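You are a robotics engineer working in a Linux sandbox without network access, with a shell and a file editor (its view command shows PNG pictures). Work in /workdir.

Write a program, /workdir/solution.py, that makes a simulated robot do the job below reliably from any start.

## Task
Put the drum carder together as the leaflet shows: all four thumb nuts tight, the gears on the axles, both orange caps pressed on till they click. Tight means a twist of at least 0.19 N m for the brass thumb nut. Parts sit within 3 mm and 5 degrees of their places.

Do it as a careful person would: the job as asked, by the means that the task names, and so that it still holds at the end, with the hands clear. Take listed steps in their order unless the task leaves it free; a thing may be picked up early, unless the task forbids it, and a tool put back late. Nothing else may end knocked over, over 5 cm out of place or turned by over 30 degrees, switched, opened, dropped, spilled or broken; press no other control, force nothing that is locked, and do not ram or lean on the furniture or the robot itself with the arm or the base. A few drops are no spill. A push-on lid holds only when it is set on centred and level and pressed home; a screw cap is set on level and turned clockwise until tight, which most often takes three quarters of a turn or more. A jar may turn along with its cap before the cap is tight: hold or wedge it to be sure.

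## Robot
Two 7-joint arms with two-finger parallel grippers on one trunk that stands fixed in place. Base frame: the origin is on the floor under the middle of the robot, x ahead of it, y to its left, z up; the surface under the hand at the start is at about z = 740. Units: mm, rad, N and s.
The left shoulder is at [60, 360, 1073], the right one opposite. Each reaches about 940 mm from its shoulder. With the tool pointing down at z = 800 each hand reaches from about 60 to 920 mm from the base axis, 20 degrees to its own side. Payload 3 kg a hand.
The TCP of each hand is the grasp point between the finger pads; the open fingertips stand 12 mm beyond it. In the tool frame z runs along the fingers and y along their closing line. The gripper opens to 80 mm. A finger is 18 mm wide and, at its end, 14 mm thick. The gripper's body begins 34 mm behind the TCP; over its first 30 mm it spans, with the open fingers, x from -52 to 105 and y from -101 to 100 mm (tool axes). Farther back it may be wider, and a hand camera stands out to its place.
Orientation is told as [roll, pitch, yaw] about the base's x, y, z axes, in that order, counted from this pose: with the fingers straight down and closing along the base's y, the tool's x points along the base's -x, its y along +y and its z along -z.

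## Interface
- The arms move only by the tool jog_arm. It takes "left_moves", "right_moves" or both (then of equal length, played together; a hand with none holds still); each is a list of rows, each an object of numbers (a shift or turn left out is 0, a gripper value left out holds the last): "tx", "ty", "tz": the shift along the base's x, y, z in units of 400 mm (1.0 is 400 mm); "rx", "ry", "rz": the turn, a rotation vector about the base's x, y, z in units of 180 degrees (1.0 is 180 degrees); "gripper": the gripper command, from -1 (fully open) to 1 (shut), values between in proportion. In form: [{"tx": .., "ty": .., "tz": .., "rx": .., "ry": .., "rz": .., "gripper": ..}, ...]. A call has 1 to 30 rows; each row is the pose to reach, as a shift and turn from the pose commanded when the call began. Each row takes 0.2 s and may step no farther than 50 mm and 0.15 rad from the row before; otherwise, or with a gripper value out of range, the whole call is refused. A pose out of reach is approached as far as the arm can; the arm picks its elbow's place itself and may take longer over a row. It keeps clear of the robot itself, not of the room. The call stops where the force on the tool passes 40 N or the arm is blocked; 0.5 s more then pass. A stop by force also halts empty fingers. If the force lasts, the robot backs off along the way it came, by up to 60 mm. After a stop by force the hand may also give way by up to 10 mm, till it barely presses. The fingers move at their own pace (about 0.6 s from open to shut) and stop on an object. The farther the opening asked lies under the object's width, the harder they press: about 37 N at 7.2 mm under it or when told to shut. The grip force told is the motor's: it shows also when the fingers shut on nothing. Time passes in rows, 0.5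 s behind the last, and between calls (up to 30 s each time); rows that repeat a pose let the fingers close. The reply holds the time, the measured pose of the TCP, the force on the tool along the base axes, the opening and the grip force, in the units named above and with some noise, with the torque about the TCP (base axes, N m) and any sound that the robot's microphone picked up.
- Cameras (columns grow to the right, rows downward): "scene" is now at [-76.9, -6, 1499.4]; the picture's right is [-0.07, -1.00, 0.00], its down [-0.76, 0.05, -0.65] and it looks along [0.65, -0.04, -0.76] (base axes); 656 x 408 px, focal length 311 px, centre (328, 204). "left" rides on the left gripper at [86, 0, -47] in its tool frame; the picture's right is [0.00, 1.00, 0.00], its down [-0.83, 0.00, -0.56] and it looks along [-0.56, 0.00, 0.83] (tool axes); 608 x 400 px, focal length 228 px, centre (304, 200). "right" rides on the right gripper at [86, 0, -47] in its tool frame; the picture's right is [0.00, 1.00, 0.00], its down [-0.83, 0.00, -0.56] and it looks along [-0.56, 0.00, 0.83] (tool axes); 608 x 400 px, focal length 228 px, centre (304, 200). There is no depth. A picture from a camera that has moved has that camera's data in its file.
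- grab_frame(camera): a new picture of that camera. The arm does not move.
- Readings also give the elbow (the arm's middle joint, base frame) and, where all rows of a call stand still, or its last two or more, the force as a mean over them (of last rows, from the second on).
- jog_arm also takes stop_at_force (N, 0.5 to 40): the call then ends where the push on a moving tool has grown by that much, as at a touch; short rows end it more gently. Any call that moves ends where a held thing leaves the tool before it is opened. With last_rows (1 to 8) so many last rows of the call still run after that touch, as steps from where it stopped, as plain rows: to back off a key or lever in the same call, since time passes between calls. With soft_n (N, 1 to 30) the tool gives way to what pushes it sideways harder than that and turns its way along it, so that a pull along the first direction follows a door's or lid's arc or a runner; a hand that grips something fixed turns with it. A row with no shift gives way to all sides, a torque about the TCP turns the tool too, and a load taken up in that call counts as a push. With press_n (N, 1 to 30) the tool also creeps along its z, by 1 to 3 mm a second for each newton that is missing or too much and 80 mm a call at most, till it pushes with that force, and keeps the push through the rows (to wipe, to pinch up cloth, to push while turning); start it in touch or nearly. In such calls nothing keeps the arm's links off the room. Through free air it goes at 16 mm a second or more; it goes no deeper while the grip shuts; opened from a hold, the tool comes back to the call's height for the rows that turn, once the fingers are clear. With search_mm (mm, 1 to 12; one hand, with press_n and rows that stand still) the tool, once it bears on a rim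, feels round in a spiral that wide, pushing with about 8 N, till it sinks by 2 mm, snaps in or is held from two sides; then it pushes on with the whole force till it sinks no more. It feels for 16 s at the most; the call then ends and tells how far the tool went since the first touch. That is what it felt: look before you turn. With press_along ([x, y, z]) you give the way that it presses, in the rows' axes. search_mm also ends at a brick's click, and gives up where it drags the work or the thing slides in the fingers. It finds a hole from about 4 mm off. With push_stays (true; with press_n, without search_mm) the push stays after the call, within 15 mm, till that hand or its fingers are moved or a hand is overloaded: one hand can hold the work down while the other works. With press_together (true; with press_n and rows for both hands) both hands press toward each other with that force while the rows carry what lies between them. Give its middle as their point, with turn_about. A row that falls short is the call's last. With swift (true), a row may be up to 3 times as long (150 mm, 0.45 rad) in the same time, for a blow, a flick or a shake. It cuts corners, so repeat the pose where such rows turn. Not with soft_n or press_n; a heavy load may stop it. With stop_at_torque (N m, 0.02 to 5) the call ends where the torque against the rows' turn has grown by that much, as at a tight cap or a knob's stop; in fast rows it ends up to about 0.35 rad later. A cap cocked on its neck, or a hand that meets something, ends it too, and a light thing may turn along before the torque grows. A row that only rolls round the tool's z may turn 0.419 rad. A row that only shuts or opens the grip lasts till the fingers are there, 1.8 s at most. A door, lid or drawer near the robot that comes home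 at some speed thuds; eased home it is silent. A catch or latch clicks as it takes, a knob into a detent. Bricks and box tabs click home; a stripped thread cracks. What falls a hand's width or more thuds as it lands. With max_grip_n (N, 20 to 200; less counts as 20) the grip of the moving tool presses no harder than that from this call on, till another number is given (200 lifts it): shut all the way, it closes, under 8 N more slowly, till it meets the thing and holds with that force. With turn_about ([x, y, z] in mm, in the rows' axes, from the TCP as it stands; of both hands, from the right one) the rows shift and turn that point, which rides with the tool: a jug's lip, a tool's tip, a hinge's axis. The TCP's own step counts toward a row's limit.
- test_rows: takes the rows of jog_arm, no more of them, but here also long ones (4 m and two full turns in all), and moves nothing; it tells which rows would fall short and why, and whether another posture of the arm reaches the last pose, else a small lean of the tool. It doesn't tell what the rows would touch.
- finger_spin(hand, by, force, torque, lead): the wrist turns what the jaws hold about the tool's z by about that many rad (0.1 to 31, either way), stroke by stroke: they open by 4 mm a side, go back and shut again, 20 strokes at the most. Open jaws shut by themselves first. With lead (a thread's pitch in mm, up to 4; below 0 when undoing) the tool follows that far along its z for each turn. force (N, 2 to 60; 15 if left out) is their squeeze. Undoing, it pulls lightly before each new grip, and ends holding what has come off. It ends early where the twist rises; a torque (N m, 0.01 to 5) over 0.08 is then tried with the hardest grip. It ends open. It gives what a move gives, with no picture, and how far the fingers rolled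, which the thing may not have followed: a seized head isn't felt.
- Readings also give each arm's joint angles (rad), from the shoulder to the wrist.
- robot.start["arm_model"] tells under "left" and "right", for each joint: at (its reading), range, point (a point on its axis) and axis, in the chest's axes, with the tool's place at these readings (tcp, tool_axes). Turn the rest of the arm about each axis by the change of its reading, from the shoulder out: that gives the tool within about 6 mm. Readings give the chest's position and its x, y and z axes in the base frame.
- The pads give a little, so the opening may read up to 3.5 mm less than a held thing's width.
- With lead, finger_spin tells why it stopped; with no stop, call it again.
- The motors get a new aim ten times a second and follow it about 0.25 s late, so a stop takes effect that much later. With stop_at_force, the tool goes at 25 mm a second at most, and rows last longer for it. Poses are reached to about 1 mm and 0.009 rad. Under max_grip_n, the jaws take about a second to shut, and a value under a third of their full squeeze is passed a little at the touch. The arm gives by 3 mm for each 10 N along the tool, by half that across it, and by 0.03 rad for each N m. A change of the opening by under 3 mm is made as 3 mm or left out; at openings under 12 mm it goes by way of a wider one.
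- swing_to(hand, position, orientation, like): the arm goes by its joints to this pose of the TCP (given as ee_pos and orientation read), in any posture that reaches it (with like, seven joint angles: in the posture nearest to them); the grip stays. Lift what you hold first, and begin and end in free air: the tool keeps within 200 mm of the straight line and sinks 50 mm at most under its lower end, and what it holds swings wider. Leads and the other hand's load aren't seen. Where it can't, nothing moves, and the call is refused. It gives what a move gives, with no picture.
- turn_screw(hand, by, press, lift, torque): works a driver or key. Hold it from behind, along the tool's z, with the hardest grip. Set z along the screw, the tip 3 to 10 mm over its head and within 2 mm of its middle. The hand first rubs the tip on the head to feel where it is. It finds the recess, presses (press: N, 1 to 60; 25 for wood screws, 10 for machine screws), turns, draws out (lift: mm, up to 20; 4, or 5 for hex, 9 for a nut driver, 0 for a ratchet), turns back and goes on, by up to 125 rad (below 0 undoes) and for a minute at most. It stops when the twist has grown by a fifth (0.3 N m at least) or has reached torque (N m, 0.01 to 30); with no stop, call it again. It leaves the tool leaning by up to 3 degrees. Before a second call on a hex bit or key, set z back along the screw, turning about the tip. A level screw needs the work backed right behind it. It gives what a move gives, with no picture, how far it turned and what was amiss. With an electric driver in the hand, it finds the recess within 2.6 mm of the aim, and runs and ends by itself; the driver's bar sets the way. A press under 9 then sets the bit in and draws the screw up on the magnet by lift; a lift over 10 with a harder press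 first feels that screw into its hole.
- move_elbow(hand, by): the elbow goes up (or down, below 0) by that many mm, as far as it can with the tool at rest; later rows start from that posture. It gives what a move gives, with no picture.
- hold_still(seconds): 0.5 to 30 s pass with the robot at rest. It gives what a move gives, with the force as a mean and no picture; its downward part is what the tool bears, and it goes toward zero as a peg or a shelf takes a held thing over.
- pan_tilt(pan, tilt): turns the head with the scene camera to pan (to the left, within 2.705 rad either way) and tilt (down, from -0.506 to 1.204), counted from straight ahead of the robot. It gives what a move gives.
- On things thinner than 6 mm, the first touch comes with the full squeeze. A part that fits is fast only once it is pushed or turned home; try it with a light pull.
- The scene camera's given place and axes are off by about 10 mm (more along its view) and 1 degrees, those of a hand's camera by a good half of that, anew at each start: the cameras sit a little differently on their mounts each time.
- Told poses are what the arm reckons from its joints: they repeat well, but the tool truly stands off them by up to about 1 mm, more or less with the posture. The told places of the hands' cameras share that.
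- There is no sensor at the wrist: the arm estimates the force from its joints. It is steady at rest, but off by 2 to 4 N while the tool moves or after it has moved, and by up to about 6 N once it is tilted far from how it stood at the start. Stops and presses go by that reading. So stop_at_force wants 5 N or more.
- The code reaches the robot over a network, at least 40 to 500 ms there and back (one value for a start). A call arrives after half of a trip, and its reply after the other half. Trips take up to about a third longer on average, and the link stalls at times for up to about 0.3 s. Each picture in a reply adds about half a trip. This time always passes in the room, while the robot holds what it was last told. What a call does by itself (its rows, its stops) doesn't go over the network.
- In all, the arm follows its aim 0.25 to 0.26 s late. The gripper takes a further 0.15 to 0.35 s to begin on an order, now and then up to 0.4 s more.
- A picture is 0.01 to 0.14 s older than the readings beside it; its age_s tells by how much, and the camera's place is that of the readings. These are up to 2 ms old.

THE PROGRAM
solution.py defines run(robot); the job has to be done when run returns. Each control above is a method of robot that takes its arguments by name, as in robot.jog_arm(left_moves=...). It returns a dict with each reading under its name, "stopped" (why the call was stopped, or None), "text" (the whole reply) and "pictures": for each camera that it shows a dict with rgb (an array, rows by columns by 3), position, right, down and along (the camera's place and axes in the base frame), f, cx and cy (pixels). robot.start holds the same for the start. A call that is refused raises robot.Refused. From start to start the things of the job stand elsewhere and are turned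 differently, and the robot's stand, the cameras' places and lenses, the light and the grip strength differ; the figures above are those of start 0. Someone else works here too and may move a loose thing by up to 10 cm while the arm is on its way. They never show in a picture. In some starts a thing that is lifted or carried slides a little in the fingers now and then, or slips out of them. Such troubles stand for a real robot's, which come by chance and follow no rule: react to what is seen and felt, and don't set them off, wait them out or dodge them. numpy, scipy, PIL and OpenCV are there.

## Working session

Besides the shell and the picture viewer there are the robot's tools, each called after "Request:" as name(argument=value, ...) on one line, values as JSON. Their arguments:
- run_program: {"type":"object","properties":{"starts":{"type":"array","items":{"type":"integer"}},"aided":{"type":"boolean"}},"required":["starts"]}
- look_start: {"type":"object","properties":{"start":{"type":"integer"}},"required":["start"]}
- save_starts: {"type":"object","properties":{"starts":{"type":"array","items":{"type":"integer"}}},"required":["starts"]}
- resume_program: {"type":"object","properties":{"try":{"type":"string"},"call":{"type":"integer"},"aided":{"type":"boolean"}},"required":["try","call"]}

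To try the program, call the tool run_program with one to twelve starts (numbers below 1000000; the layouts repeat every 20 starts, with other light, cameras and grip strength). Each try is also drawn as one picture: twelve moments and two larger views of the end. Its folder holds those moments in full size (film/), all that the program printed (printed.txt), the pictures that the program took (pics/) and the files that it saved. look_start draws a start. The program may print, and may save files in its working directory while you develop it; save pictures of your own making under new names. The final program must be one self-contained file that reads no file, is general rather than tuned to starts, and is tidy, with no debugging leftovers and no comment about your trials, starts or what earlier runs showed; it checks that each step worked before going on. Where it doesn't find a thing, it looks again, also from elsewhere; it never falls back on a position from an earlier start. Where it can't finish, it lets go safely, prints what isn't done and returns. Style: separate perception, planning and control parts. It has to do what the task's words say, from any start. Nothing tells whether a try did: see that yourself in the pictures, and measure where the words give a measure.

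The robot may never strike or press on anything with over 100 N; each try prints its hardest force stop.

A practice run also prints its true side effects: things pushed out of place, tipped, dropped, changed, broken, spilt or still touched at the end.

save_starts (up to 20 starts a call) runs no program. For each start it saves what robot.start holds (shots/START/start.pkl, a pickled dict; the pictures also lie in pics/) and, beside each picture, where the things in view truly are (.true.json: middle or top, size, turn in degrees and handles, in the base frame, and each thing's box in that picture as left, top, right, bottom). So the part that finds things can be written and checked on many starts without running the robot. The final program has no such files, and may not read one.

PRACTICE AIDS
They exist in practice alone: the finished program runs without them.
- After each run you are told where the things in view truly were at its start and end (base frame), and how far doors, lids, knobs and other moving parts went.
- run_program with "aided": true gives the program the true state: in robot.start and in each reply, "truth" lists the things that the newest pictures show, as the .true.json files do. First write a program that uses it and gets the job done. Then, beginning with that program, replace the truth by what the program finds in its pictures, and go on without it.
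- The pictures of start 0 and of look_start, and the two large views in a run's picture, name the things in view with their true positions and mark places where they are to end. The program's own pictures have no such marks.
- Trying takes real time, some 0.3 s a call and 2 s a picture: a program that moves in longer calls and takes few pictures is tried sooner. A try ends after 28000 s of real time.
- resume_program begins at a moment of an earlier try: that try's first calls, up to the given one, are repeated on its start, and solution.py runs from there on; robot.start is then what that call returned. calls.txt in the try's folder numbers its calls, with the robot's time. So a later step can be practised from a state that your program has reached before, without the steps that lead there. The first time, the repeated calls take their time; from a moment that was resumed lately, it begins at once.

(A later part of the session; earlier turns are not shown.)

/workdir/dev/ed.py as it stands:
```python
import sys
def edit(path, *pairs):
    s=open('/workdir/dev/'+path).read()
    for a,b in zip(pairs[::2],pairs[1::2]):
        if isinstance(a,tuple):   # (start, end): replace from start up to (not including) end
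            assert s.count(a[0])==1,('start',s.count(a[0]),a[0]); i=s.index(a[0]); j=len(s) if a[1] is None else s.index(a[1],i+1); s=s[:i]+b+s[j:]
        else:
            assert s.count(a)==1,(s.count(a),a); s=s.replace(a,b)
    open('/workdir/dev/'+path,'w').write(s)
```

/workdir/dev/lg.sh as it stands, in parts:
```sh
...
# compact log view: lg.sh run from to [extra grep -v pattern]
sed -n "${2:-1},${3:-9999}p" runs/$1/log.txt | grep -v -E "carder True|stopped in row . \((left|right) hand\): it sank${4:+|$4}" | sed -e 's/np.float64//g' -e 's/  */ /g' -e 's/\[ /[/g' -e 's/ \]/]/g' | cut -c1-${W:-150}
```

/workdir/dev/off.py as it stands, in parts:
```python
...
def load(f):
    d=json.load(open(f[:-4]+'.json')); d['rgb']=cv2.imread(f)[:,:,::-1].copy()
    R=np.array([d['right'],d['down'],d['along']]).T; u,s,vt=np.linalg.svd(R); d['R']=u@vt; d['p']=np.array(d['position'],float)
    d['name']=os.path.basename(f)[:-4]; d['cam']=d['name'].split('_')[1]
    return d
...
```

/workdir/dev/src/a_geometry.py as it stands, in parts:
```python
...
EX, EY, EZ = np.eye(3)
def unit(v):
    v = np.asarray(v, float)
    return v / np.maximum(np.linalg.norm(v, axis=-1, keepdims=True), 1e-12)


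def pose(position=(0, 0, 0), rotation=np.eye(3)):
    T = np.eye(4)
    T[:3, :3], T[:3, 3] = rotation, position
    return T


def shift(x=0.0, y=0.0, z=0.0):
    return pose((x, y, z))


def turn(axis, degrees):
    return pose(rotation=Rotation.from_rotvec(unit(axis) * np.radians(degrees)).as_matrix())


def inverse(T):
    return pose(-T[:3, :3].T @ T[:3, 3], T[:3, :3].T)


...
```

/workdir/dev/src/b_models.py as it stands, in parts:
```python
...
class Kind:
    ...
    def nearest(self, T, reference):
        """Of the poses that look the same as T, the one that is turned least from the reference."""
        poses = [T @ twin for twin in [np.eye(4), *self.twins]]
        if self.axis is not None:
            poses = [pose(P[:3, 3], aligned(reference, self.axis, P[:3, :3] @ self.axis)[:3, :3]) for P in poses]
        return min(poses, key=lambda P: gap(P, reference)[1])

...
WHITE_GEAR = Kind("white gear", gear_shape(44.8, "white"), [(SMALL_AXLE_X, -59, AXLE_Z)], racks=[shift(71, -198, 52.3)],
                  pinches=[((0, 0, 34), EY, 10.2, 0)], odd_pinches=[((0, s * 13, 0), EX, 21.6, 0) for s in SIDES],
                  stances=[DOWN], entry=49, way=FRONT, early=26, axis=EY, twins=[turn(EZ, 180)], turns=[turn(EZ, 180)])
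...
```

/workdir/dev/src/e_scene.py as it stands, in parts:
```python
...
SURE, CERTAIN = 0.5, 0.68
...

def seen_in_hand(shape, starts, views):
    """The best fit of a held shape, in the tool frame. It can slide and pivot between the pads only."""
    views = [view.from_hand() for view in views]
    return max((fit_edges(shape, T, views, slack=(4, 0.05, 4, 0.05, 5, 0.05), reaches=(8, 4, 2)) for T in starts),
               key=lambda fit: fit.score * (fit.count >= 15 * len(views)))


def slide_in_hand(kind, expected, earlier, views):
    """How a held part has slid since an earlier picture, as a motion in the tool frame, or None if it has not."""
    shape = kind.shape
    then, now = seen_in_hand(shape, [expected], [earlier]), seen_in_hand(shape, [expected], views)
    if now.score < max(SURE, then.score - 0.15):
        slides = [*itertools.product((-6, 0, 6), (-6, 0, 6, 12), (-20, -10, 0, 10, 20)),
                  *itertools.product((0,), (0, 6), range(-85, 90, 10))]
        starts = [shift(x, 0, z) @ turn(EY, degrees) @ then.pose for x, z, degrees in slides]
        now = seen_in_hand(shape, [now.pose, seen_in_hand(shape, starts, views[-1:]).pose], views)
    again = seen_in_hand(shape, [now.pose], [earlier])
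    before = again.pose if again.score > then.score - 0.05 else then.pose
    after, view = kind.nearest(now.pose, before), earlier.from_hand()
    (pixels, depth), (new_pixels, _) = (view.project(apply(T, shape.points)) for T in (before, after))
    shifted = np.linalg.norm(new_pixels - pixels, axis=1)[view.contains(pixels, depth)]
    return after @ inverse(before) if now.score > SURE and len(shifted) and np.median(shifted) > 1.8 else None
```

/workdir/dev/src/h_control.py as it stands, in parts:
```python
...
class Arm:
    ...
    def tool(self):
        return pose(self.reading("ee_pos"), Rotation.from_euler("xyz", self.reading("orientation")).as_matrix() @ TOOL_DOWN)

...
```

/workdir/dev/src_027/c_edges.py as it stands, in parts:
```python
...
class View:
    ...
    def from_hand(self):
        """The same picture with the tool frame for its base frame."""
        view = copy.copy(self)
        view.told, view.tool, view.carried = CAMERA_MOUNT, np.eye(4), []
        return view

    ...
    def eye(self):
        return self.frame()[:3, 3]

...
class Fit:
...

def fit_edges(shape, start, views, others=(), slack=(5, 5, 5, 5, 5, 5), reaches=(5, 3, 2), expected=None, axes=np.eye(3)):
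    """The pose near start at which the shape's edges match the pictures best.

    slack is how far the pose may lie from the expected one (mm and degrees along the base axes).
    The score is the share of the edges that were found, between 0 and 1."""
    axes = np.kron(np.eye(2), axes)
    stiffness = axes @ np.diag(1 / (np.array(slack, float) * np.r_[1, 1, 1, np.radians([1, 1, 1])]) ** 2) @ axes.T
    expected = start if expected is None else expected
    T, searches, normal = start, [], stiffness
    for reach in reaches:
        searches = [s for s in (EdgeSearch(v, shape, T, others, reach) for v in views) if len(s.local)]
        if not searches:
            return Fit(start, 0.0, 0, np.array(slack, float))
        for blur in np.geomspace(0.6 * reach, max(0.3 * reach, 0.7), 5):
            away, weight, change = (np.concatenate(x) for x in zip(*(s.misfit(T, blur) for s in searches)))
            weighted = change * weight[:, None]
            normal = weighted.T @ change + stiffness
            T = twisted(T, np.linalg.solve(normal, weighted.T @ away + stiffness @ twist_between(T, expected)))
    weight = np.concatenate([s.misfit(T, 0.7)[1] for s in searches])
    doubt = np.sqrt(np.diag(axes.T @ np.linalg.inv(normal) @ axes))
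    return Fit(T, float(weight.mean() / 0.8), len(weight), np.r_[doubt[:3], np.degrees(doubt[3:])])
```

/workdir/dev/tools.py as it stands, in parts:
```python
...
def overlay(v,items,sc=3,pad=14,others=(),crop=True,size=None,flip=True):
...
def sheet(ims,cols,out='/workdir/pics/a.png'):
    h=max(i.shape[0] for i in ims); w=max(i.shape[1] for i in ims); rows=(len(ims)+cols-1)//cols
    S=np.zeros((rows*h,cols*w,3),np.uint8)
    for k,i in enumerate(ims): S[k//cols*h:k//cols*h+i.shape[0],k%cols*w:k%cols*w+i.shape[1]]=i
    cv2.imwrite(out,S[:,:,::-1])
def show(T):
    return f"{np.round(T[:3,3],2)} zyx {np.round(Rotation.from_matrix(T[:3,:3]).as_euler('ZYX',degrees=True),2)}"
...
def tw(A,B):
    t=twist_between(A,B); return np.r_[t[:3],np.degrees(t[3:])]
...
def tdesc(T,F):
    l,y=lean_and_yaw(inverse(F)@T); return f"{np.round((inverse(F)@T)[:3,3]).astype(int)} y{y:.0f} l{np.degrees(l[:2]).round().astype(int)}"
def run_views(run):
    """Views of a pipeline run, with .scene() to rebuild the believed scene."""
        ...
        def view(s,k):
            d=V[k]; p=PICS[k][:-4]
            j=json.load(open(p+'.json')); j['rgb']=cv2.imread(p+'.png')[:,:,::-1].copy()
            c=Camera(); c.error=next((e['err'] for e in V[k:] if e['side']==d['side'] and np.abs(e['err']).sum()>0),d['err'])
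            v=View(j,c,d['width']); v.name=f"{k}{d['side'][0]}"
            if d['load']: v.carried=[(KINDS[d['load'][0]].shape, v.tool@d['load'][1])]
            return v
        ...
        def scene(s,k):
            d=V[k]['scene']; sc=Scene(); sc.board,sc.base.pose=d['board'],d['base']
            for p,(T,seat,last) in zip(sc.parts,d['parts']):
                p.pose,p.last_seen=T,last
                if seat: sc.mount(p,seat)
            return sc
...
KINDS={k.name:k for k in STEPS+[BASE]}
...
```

View /workdir/pics/a.png

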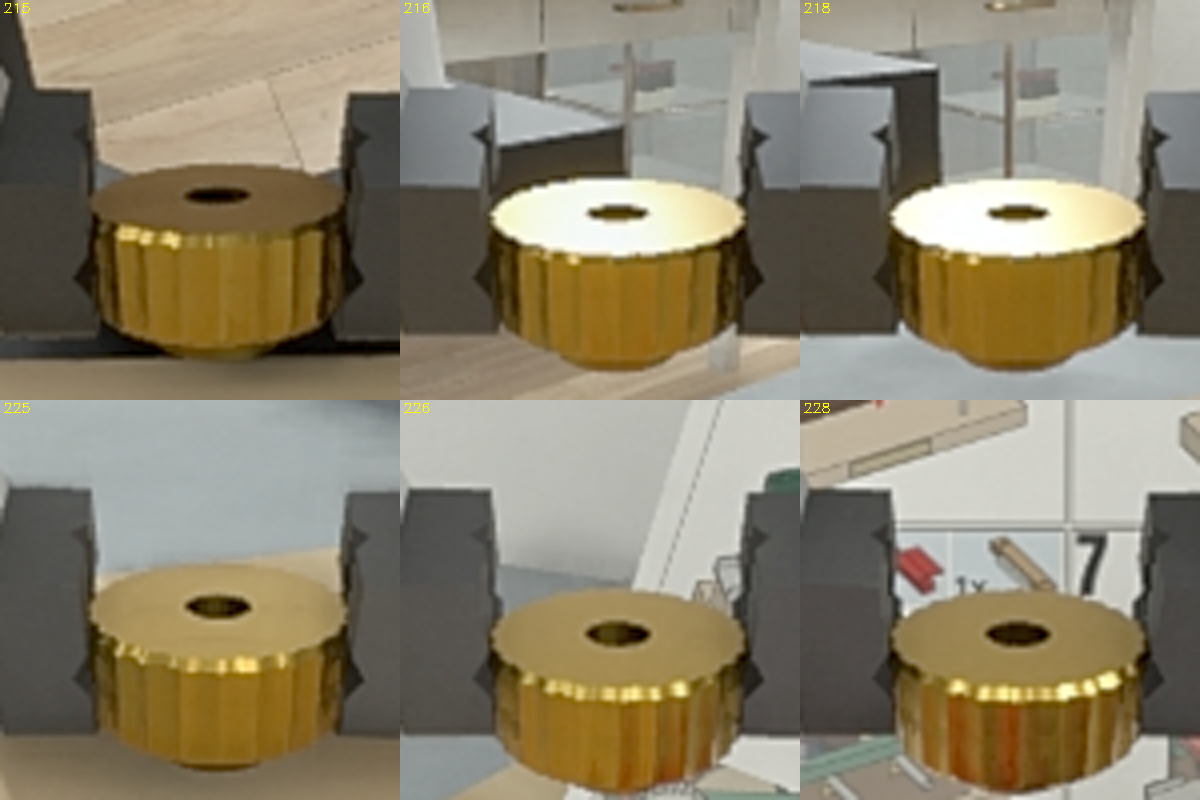

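```bash
cd /workdir && grep -n "" runs/030_start204/log.txt | sed -n '/#980 /,$p' | grep -v "carder True\|push \[" | cut -c1-190 | sed -e 's/  */ /g' -e 's/np.float64//g' | head -120; cat > /tmp/e2.py <<'EOF'
exec(open('dev/tools.py').read())
V=run_views('030_start204')
ims=[]
for k in (262,265,270,271,275,280):
    v=V[k]; T=V.data[k+1]['load'][1]; ims.append(overlay(v.from_hand(),[(WHITE_GEAR.shape,T)],size=(480,400)))
    print(k,V.data[k]['width'],V.data[k]['load'] and show(V.data[k]['load'][1]),tdesc(v.tool,V.scene(k).carder))
sheet(ims,3)
EOF
python /tmp/e2.py
```

```text
404: 1811.1 #980 trace 2 r0.76 [ 17.1 -59.1 56.4 -1.1 -21.6 -0.5] v 258
405: 1811.1 #980 MOUNTED crank gear (18.0, -59, 56.5)
406: 1811.1 #980 == white gear
407: 1811.1 #980 PLAN white gear left pick [ 72 -198 96] y-1 l[0 0] o26 | put [-72 -59 93] y0 l[ 0 -30] short 20.0 bs 12 seat 
408: 1827.9 #986 follow [ 1. 0.6 -1.1 0. 0.1 -0.1] r0.79 v 260
409: 1829.4 #988 follow [-0.3 -0.3 -0.3 0. 0.1 0.3] r0.82 v 261
410: 1834.0 #990 grip 9.8 err [ 1.1 -0.5 -1. 0. 0.6 0.1]
411: 1840.6 #998 in hand [-0.5 0.9 0.8] 0.87 [-0.5 1.3 -0.1] 0.86 [-0. -0.3 0.1] 0.88 v 264 
413: 1843.5 #1001 in hand [-0.5 0.9 0.8] 0.87 [-0.5 1.1 0.8] 0.90 [ 0. -0.2 1. ] 0.87 v 265 
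415: 1843.5 #1001 axle shift -1.0
416: 1847.2 #1002 stopped: stopped in row 9 (right hand): the arm was blocked (forearm on something outside); the commanded pose is now the measured one
417: 1847.2 #1002 !! SETBACK in travel : the right hand was stopped on its way
418: 1852.3 #1005 placing ('[-72 -59 92] y180 l[ 0 -29]', (20.0), (-51.0, -59, 56.5))
419: 1861.3 #1011 in hand [-0.5 0.9 0.8] 0.87 [-3.3 3.9 -0. ] 0.92 [ 2.8 -3. 0.9] 0.85 v 267 
421: 1864.1 #1014 in hand [-0.5 0.9 0.8] 0.87 [-3.1 3.8 0. ] 0.94 [ 2.8 -3. 1.4] 0.85 v 268 
423: 1864.1 #1014 axle shift -0.5
425: 1878.5 #1023 lined up [ 0.3 -51.1 -0.4 -0.3 0.6 0.1] F [-0.2 -0.8 -0.6]
426: 1879.7 #1024 CAUGHT [ 0.5 -49.9 -0.5 -0.7 0.5 -0.1] F [-1.1 -0.6 -1.3]
427: 1897.0 #1025 felt [ 1.8 -49.2 -2.7 -0.4 1.1 -0.3] F [-3.6 1.6 0.3]
428: 1898.0 #1026 CAUGHT [ 1.7 -49.1 -2.4 -0.5 1.1 -0.5] F [-1.2 -2.6 0.8]
429: 1915.0 #1027 felt [ 2.8 -48.9 -5.3 -0.6 0.4 -0.1] F [-3.7 -0.2 0.5]
430: 1916.1 #1028 CAUGHT [ 2.6 -48.7 -5. -0.5 0.7 -0.4] F [-2.2 -1.2 -0.3]
431: 1924.1 #1029 stopped: stopped in row 3 (left hand): it sank and bears again, or is held from two sides; the commanded pose is now the measured one
432: 1924.1 #1029 felt [ -0.2 -36. -9.3 -1. 1.3 -0.6] F [-1.5 -1.9 -0.5]
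433: 1925.2 #1030 CAUGHT [ -0.1 -36. -10. -1.2 1.3 -0.8] F [-3.6 -2.8 -0.8]
434: 1942.4 #1031 felt [ -0.9 -35.7 -13. -1.1 2.4 -0.6] F [-1.5 -0.7 0.8]
435: 1952.4 #1036 stopped: stopped in row 12 (right hand): the arm was blocked (forearm on something outside); the commanded pose is now the measured one
436: 1955.9 #1037 swing_to None [-0.14, 0.01, 0.18] [360.0, -395.1, 1119.9] 79.9
437: 1955.9 #1037 !! SETBACK in put_on : the white gear does not go on
438: 1955.9 #1037 placing ('[-72 -59 92] y180 l[ 0 -29]', (20.0), (-51.0, -59, 56.5))
439: 1960.2 #1042 in hand [-0.5 0.9 0.8] 0.87 [-3.5 4.2 0.1] 0.86 [ 3.5 -3.6 0.3] 0.80 v 272 
441: 1963.0 #1045 in hand [-0.5 0.9 0.8] 0.87 [-3.8 4.5 -0. ] 0.81 [ 3.4 -3.6 0.8] 0.82 v 273 
443: 1963.0 #1045 axle shift -1.0
445: 1977.6 #1054 lined up [ 0.4 -50.4 0.6 -0. -1. -0.3] F [ 0.3 -1.6 0.3]
446: 1978.8 #1055 CAUGHT [ 0.8 -49.5 0.1 -0. -0.9 -0.3] F [-1.7 -2.6 -0.3]
447: 1996.0 #1056 felt [ 0.4 -49.1 -3.3 -0.5 -0.5 -0.4] F [-4.5 -2. -0.1]
448: 1997.1 #1057 CAUGHT [ 0.2 -48.9 -2.8 -0.4 -0.9 -0.4] F [-3.5 -1.3 -1.2]
449: 2014.1 #1058 felt [ 1.6 -48.8 -4. -0.5 -0.1 -0.4] F [-7.1 0.3 0.5]
450: 2015.2 #1059 CAUGHT [ 2.6 -48.4 -4.1 -0.3 -1.3 -0.5] F [-4.1 -1. 0.8]
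451: 2032.3 #1060 felt [ 2.8 -48.2 -5.9 0. -1.8 -0.4] F [-5.9 -1.4 -1.2]
452: 2033.3 #1061 CAUGHT [ 3. -48. -7.3 -0.4 -1.1 -0.2] F [-2. -0.5 0.7]
453: 2038.6 #1062 stopped: stopped in row 3 (left hand): it sank and bears again, or is held from two sides; the commanded pose is now the measured one
454: 2038.6 #1062 felt [ 3.1 -35.5 -9.2 -0.5 -0.9 -0.5] F [-1.1 -1.7 -2.1]
455: 2049.2 #1067 !! SETBACK in put_on : the white gear does not go on
456: 2049.2 #1067 placing ('[-71 -59 93] y-0 l[ 0 -31]', (20.0), (-51.0, -59, 56.5))
457: 2058.5 #1073 in hand [-0.5 0.9 0.8] 0.87 [-4.2 4.7 0.1] 0.86 [ 3.9 -3.9 -0.4] 0.81 v 277 
459: 2061.5 #1076 in hand [-0.5 0.9 0.8] 0.87 [-4.4 4.8 0.1] 0.83 [ 4.1 -4. 0.9] 0.82 v 278 
461: 2061.5 #1076 axle shift -0.1
463: 2077.7 #1086 lined up [ -0.2 -50.8 0.4 -0.3 0.1 -0. ] F [-0.7 -1.5 -0.3]
464: 2078.7 #1087 CAUGHT [ 0.3 -49.8 0.2 -0.2 0.1 0. ] F [-1.4 -0.9 0. ]
465: 2095.9 #1088 felt [ 0.8 -49.3 -3. -0.3 -0.1 -0.2] F [-6.9 -1.3 2.4]
466: 2097.1 #1089 CAUGHT [ 0.3 -48.6 -2.8 -0.3 -0.2 -0. ] F [-1.5 -0.6 0. ]
467: 2114.3 #1090 felt [ 0.3 -48.2 -5.9 -0.5 0.5 -0.5] F [-6.2 -1.8 -0.6]
468: 2115.3 #1091 CAUGHT [ 0.5 -48.2 -6.1 -0.3 0.1 -0.3] F [-1.9 0. -1.1]
469: 2132.4 #1092 felt [ 0.8 -47.9 -8.4 -0.3 -0.2 -0.5] F [-5.9 0.7 0.3]
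470: 2133.5 #1093 CAUGHT [ 0.8 -48. -8.7 -0.6 0.1 -0.5] F [-1.3 -1.1 -1.8]
471: 2139.3 #1094 stopped: stopped in row 3 (left hand): it sank and bears again, or is held from two sides; the commanded pose is now the measured one
472: 2139.3 #1094 felt [ -0.4 -35.3 -12.2 -0.4 0.6 0.1] F [-0.3 -0.8 0.6]
473: 2149.9 #1099 !! SETBACK in put_on : the white gear does not go on
474: 2149.9 #1099 placing ('[ 72 -198 94] y-0 l[ 0 -1]', (0.0), None)
475: 2155.8 #1105 in hand [-0.5 0.9 0.8] 0.87 [-2.9 4. 0.5] 0.80 [ 2.3 -3.1 0.5] 0.88 v 282 
476: 2160.4 #1108 !! SETBACK in go : stopped in row 9 (left hand): the force on the tool changed by as much as was asked; the commanded pose now lies on the row's line, as far along as the t
477: 2160.4 #1108 placing ('[-245 -100 86] y45 l[0 0]', (0.0), None)
478: 2166.8 #1114 in hand [-0.5 0.9 0.8] 0.87 [-2.6 3.2 -1.8] 0.79 [ 2. -2.2 -0. ] 0.88 v 284 
479: 2168.3 #1116 in hand [-0.5 0.9 0.8] 0.87 [-2.7 3.1 -1.7] 0.80 [ 2.1 -2.1 0.3] 0.87 v 285 
480: 2171.7 #1119 lined up [-0.6 0. 11.8 0. 0. 0.1] F [-1.6 -2.9 0.1]
481: 2173.2 #1120 CAUGHT [-0.4 -0.1 3.5 0.1 -0.1 0.1] F [-1.1 -1.1 0.7]
482: 2190.2 #1121 felt [-3.3 1. 2.5 0.2 -0.3 -0.7] F [-1.6 -0.8 6.7]
483: 2190.2 #1121 letting go [-3.3 1. 2.5 0.2 -0.3 -0.7] F [-1.6 -0.8 6.7]
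484: 2194.3 #1124 off by [4. 0.6] left [0.36, 0.26, -0.22, 2.31, 0.13, 0.58, -1.08] [438.59, 0.58, -1.01]
485: 2197.2 #1129 follow [ 4.8 -1.8 -0.5 0.1 -0.3 -0.7] r0.78 v 288
486: 2197.2 #1129 == white gear
487: 2197.2 #1129 PLAN white gear left pick [-245 -95 87] y44 l[0 0] o26 | put [-72 -59 93] y0 l[ 0 -30] short 20.0 bs 12 seat 
488: 2201.5 #1130 off by [4.2 0.7] left [0.4, 0.16, -0.21, 2.42, 0.05, 0.56, -0.95] [406.59, 0.57, -0.92]
489: 2203.1 #1132 off by [4.1 0.6] left [0.3, 0.34, -0.21, 2.15, 0.1, 0.66, -1.08] [481.01, 0.66, -1.02]
490: 2203.1 #1133 follow [-0. -0.1 -0.3 -0.1 0.3 -0.4] r0.77 v 290
491: 2204.6 #1135 follow [-0.2 0.1 0.2 -0. 0.1 0.2] r0.79 v 291
492: 2207.4 #1136 off by [4.3 0.6] left [0.35, 0.38, -0.2, 2.28, 0.15, 0.49, -1.08] [445.01, 0.5, -0.98]
493: 2208.4 #1137 off by [4.1 0.6] left [0.35, 0.38, -0.2, 2.28, 0.15, 0.49, -1.08] [445.01, 0.5, -0.98]
494: 2210.9 #1139 grip 9.8 err [-0.2 0.4 0.2 -0. 0.1 0.4]
495: 2217.2 #1146 in hand [1.5 0.5 0.1] 0.93 [0.5 1.3 0.1] 0.89 [ 1. -0.8 0.2] 0.94 v 294 
497: 2220.1 #1149 in hand [1.5 0.5 0.1] 0.93 [1.1 0.8 0.2] 0.93 [ 0.5 -0.4 0.3] 0.93 v 295 
499: 2220.1 #1149 axle shift -1.3
501: 2235.0 #1158 lined up [ 0.3 -50.8 -0.6 -0.3 -0.2 0.2] F [-1.4 -3. 0. ]
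502: 2238.0 #1159 letting go [ -0.6 -20. -0.4 -0.3 -0.2 0.2] F [-0.7 0.1 2.5]
504: 2252.9 #1171 trace 2 r0.81 [-53.8 -78.4 56.6 0.2 -30.2 -0.3] v 300
505: 2252.9 #1171 == white gear
506: 2252.9 #1171 PLAN white gear left pick [-34 -76 114] y-3 l[0 0] o26 | put [-51 -59 93] y-0 l[0 0] short 0.0 bs None seat HOME
507: 2256.8 #1175 trace 1 r0.77 [-54. -78.3 56.8 -0.1 -30.2 -0.9] v 302
508: 2256.8 #1175 follow [ 0.1 0.2 0.3 0. 0.1 -0.7] r0.77 v 302
509: 2258.2 #1177 trace 1 r0.82 [-53.8 -78.4 57.1 -0.1 -30.2 -0.6] v 303
510: 2258.2 #1177 follow [-0.1 -0.1 0.2 0. 0.1 0.3] r0.82 v 303
511: 2262.4 #1179 grip 9.8 err [-0.6 0.2 0. 0.2 0.1 0.2]
512: 2265.0 #1181 letting go [-2.6 -0.8 0.8 -0.6 0.1 0. ] F [-0.2 -0.8 -1. ]
514: 2272.2 #1189 trace 2 r0.80 [-53.1 -59.4 57.3 -0.3 -30.2 -0.2] v 307
515: 2272.2 #1189 MOUNTED white gear (-51.0, -59, 56.5)
516: 2272.2 #1189 == axle cap
517: 2272.2 #1189 PLAN axle cap right pick [-164 -131 17] y-90 l[20 0] o33 | put [-51 -92 64] y-90 l[20 0] short 0.0 bs 0 seat 
518: 2286.2 #1195 follow [-1.8 1.7 -1.7 1.2 3.6 0.5] r0.85 v 309
519: 2288.2 #1197 follow [-0.2 0.2 -0. -0.1 -0.5 0.5] r0.86 v 310
520: 2292.8 #1199 grip 16.1 err [-1.8 0.5 -0.8 0.3 -0.3 0.2]
521: 2298.2 #1206 in hand [0.1 1.4 3.9] 0.86 [-0.5 1.9 3.7] 0.84 [ 0.5 -0.4 0.3] 0.86 v 313 
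523: 2301.8 #1208 in hand [0.1 1.4 3.9] 0.86 [ 1.1 0.9 -4.4] 0.77 [-0.8 0.4 8.1] 0.85 v 314 
525: 2301.8 #1208 axle shift -0.8
527: 2322.0 #1219 lined up [ -0.1 -15.5 0.1 0.6 -0.6 0.3] F [-2. -2. -0.5]
531: 2328.0 #1223 HEARD heard: snap
534: 2329.0 #1224 letting go [-0.4 -0. -0.8 0.3 -0.7 0.2] F [-6.5 -1.5 -0.5]
535: 2333.8 #1227 off by [8.7 0.1] right [1.22, 0.55, -0.41, 1.97, -0.26, 0.55, -1.7] [527.91, 0.63, -1.6]
537: 2347.3 #1237 trace 2 r0.90 [-52.4 -86.2 56.9 1.5 -0.7 -0.2] v 319
538: 2347.3 #1237 MOUNTED axle cap (-51.0, -85.5, 56.5)
539: 2347.3 #1237 == axle cap
540: 2347.3 #1237 PLAN axle cap left pick [-214 -132 16] y-90 l[30 0] o33 | put [ 18 -94 64] y-90 l[30 0] short 0.0 bs 12 seat 
541: 2363.7 #1243 follow [1. 0.6 0.8 0.2 0.5 0.3] r0.94 v 321
542: 2365.2 #1245 follow [-0.2 -0.2 -0.1 0. 0. 0.5] r0.88 v 322
543: 2369.6 #1247 grip 16.1 err [-0. 0.1 -0.9 0.2 0.3 -0. ]
544: 2372.3 #1250 !! SETBACK in travel : the left hand has no safe way
545: 2372.3 #1250 placing ('[ 18 -93 63] y-90 l[30 0]', (0.0), (18.0, -85.5, 56.5))
546: 2375.9 #1254 in hand [-0.9 1.4 1.8] 0.84 [-0.9 1.4 1.8] 0.93 [-0.1 0. 0.1] 0.85 v 325 
548: 2377.9 #1256 in hand [-0.9 1.4 1.8] 0.84 [-1. 1.5 1.7] 0.88 [ 0. -0. 0.2] 0.84 v 326 
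550: 2377.9 #1256 axle shift -0.7
262 9.8 None [  55 -189   76] y1 l[ 0 -1]
265 9.8 [ 1.07 -0.   41.5 ] zyx [-180.     -0.63  180.  ] [ -71 -119   93] y0 l[  0 -31]
270 55.9 None [ 12  56 126] y-90 l[0 0]
271 9.6 [ 1.07 -0.   41.5 ] zyx [-180.     -0.63  180.  ] [-73 -74 210] y180 l[  0 -30]
275 55.9 None [ 12  56 126] y-90 l[0 0]
280 55.9 None [ 13  58 125] y-90 l[0 0]
```

View /workdir/pics/a.png

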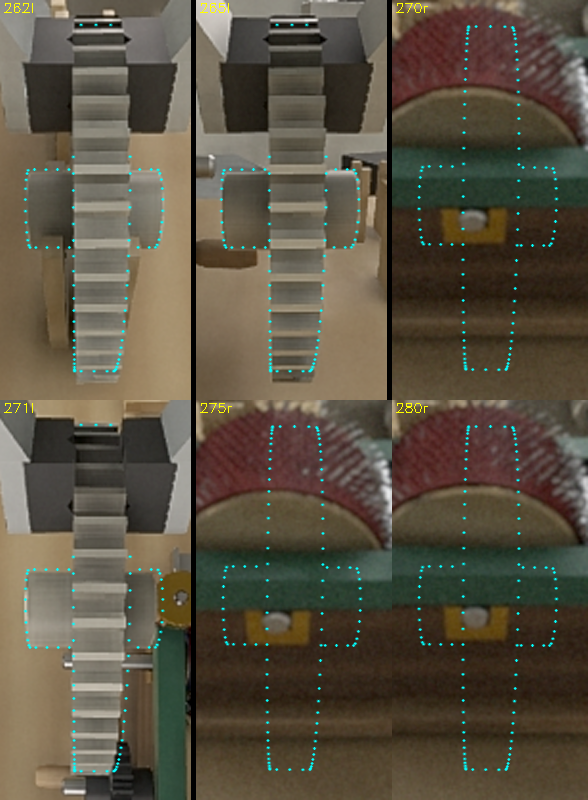

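```bash
cd /workdir && cp -r dev/src dev/src_030 && python - <<'EOF'
import sys; sys.path.insert(0,'dev')
from ed import edit
edit('src/c_edges.py',
("def fit_edges(", "    expected = start if expected is None"),
'''def fit_edges(shape, start, views, others=(), slack=(5, 5, 5, 5, 5, 5), reaches=(5, 3, 2), expected=None,
              axes=np.eye(3), pivot=None):
    """The pose near start at which the shape's edges match the pictures best.

    slack is how far the pose may lie from the expected one: mm along the axes and degrees about them,
    at the pivot or else the shape's origin. The score is the share of the edges that were found."""
    lever = np.eye(6)
    lever[3:, :3] = np.cross(np.eye(3), np.zeros(3) if pivot is None else pivot - start[:3, 3])
    axes = lever @ np.kron(np.eye(2), axes)
    stiffness = axes @ np.diag(1 / (np.array(slack, float) * np.r_[1, 1, 1, np.radians([1, 1, 1])]) ** 2) @ axes.T
''')
edit('src/e_scene.py',
("def seen_in_hand(", None),
'''def slide_in_hand(kind, expected, earlier, views):
    """How a held part has slid since an earlier picture, as a motion in the tool frame, or None if it has not.

    Between the pads a part can only sink and pivot. It has slid if each pose fits its own pictures clearly better."""
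    down = unit(sum(-view.tool[2, :3] * [1, 0, 1] for view in [earlier] + views))
    axes, pinch = np.column_stack([np.cross(EY, down), EY, down]), 5 * EZ
    earlier, views = [earlier.from_hand()], [view.from_hand() for view in views]

    def fitted(start, pictures, across=0.01, along=0.01, degrees=0.01, reaches=(2,)):
        fit = fit_edges(kind.shape, start, pictures, slack=(across, 0.05, along, 0.05, degrees, 0.05),
                        reaches=reaches, axes=axes, pivot=pinch)
        return Fit(fit.pose, fit.score * (fit.count >= 15 * len(pictures)), fit.count, fit.spread)

    then = fitted(expected, earlier, 1, 1, 1.5, (4, 2))
    now, unmoved = fitted(then.pose, views, 0.4, 2, 2.5, (4, 3, 2)), fitted(then.pose, views)
    for depths, pivots in (((0, 2, 4, 6, 9, 12), range(-15, 16, 5)), ((0, 4, 8), range(-90, 91, 9))):
        if now.score < max(SURE, then.score - 0.1):
            tries = [(fitted(pose(pinch + depth * down) @ turn(EY, degrees) @ pose(-pinch) @ then.pose, views[-1:], 0.4, 2, 2.5, (3, 2)),
                      0.004 * (depth + abs(degrees) ** 0.7)) for depth in depths for degrees in pivots]
            best = max(tries, key=lambda tried: tried[0].score - tried[1])[0]
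            now = max(now, fitted(best.pose, views, 0.2, 2, 2.5), key=lambda fit: fit.score)
    gains = now.score - unmoved.score, then.score - fitted(now.pose, earlier).score
    DEBUG.append((then, now, gains))
    return kind.nearest(now.pose, then.pose) @ inverse(then.pose) if now.score > SURE and min(gains) > 0.1 else None
''')
EOF
cat > /tmp/mk.py <<'EOF'
exec(open('dev/tools.py').read())
L=[]
for run in sorted(glob.glob('runs/027_*')+glob.glob('runs/030_*')):
    run=os.path.basename(run); D=run_views(run).data
    for side in ('left','right'):
        ks=[k for k,d in enumerate(D) if d['side']==side]; cur=None
        for a,b in zip(ks,ks[1:]):
            if D[b]['load'] and not D[a]['load']: cur=[run,a,[],D[b]['load'][0],D[b]['load'][1]]; L.append(cur)
            if D[b]['load']: cur[2].append(b)
L.sort(key=lambda l:(l[0],l[1])); pickle.dump(L,open('/tmp/loads.pkl','wb')); print(len(L))
EOF
python /tmp/mk.py
cat > /tmp/e1.py <<'EOF'
exec(open('dev/tools.py').read())
L=pickle.load(open('/tmp/loads.pkl','rb'))
R={}; DEBUG=[]
for run,ref,later,name,T in L[int(sys.argv[1])::2]:
    V=R.setdefault(run,run_views(run)); kind=KINDS[name]; out=[]
    for grp in [later[k:k+2] for k in range(0,min(len(later),6),3)]+[[k] for k in later[2:7:3]]:
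        r=slide_in_hand(kind,T,V[ref],[V[k] for k in grp]); then,now,g=DEBUG[-1]
        S=kind.nearest(now.pose,then.pose)@inverse(then.pose); P=shift(z=5); d=tw(P,S@P)[[0,2,4]]
        out.append('%s%s[%.1f %.1f %.1f] s%.2f g%.2f/%.2f'%('*' if r is not None else '',grp[-1] if len(grp)==1 else 'P%d'%grp[-1],*d,now.score,*g) if max(g)>0.07 or now.score<.55 or np.abs(d*[1,1,.5]).max()>1.2 else '.')
    if any(o!='.' for o in out): print(run[-3:],ref,name[:8],'%.2f'%then.score,'|',' '.join(out),flush=True)
    V.view.cache_clear()
EOF
export OMP_NUM_THREADS=1; (timeout 550 python /tmp/e1.py 0 > /tmp/o0 2>&1 & timeout 550 python /tmp/e1.py 1 > /tmp/o1 2>&1; wait); sort -k1,1n -k2,2n /tmp/o0 /tmp/o1
```

```text
122
200 71 bearing  0.86 | . *P76[0.3 -0.7 -4.4] s0.74 g0.16/0.23 . *77[0.2 -1.7 -12.6] s0.68 g0.22/0.45
200 88 bearing  0.87 | . *P93[-0.1 -0.1 2.5] s0.87 g0.35/0.23 . *94[0.1 -0.2 2.4] s0.91 g0.39/0.28
200 118 drum gua 0.47 | P120[0.3 0.0 -0.7] s0.68 g0.08/-0.22 .
201 19 thumb nu 0.84 | P21[-0.3 0.4 -2.7] s0.80 g-0.02/0.04 . .
201 51 side wal 0.90 | P53[0.5 -0.2 -0.6] s0.91 g0.14/0.03 54[0.4 -0.2 -0.6] s0.90 g0.11/0.04
201 61 side wal 0.87 | P63[0.4 -0.3 -0.2] s0.88 g0.09/-0.04 64[0.4 -0.3 -0.2] s0.92 g0.10/-0.04
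201 131 bearing  0.66 | P133[-0.2 0.2 -1.6] s0.87 g0.24/-0.22 134[-0.1 0.2 -1.2] s0.76 g0.15/-0.12
203 72 large dr 0.69 | P74[0.4 0.4 0.0] s0.78 g0.07/-0.04 . .
203 90 bearing  0.82 | . 93[-0.1 0.0 -0.8] s0.94 g0.08/-0.14
203 156 thumb nu 0.92 | . 159[0.1 -0.2 -3.5] s0.86 g0.05/0.12
204 29 side wal 0.86 | P31[0.6 -0.4 -0.5] s0.87 g0.08/0.01 .
204 123 bearing  0.95 | *P125[-0.1 1.0 6.0] s0.88 g0.60/0.68 *P128[0.1 0.8 6.0] s0.88 g0.58/0.69 *126[-0.0 0.9 5.9] s0.94 g0.66/0.68
204 145 brush ba 0.64 | *P147[0.2 0.2 -4.4] s0.81 g0.35/0.13 148[0.1 0.3 -3.6] s0.79 g0.33/0.10
204 155 thumb nu 0.94 | . 158[0.2 0.1 -3.6] s0.87 g0.07/0.12
204 194 thumb nu 0.59 | P196[0.0 1.0 -7.3] s0.76 g0.35/-0.14 *P199[0.3 0.2 4.3] s0.64 g0.34/0.16 197[-0.1 0.9 -2.9] s0.74 g0.17/0.01 *200[0.2 0.4 3.5] s0.63 g0.38/0.16
204 224 thumb nu 0.77 | . 227[-0.2 0.5 -3.0] s0.80 g-0.00/0.04
204 234 thumb nu 0.81 | . 237[-0.0 -0.3 2.4] s0.83 g0.07/-0.01
204 262 white ge 0.86 | . *P267[-2.8 3.1 -0.0] s0.93 g0.19/0.16 . *268[-2.6 2.9 -0.0] s0.94 g0.23/0.13
205 39 feed chu 0.74 | P41[1.0 -0.3 -1.6] s0.69 g0.10/0.16 *42[0.9 -0.2 -1.5] s0.68 g0.10/0.14
205 70 large dr 0.63 | *P72[-0.1 1.4 -0.0] s0.73 g0.12/0.12 *73[-0.0 1.5 -0.0] s0.70 g0.16/0.15
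205 146 thumb nu 0.90 | P148[-0.2 0.2 -2.6] s0.87 g0.01/0.03 .
205 178 thumb nu 0.92 | P180[0.1 -0.3 -1.1] s0.96 g0.09/0.07 181[0.1 -0.3 -1.1] s0.98 g0.09/0.07
205 206 white ge 0.86 | . . 209[1.2 -0.5 -0.0] s0.91 g0.04/0.01 213[1.2 -0.6 -0.0] s0.92 g0.05/0.01
207 100 bearing  0.97 | *P102[0.1 0.8 -4.2] s0.95 g0.30/0.39 *103[-0.1 0.7 -4.0] s0.97 g0.27/0.39
217 29 thumb nu 0.33 | P31[0.7 0.3 2.8] s0.91 g0.38/0.07 P34[0.6 0.3 2.3] s0.92 g0.35/0.07 32[0.3 0.5 0.0] s0.87 g0.28/0.05
217 51 side wal 0.76 | P53[0.3 -0.1 -0.4] s0.80 g0.09/-0.11 .
217 128 drum gua 0.75 | . . 131[0.1 0.0 -0.6] s0.76 g0.07/0.04 .
217 152 brush ba 0.89 | *P154[-0.1 0.6 4.3] s0.93 g0.39/0.34 *P157[-0.2 0.7 4.4] s0.94 g0.43/0.34 *155[-0.1 0.6 4.2] s0.94 g0.40/0.34
217 196 thumb nu 0.85 | . *P201[1.2 3.4 -2.7] s0.87 g0.58/0.37 *199[0.7 3.4 -0.9] s0.86 g0.47/0.38 *202[1.1 3.3 -0.3] s0.86 g0.57/0.37
217 215 thumb nu 0.81 | *P217[-0.3 1.6 0.5] s0.74 g0.34/0.47 *218[-0.2 1.5 0.4] s0.73 g0.44/0.48
217 225 thumb nu 0.87 | *P227[0.5 2.5 0.5] s0.82 g0.57/0.68 *P230[0.9 2.3 0.7] s0.85 g0.57/0.68 *228[0.6 2.2 -5.8] s0.88 g0.52/0.62
```

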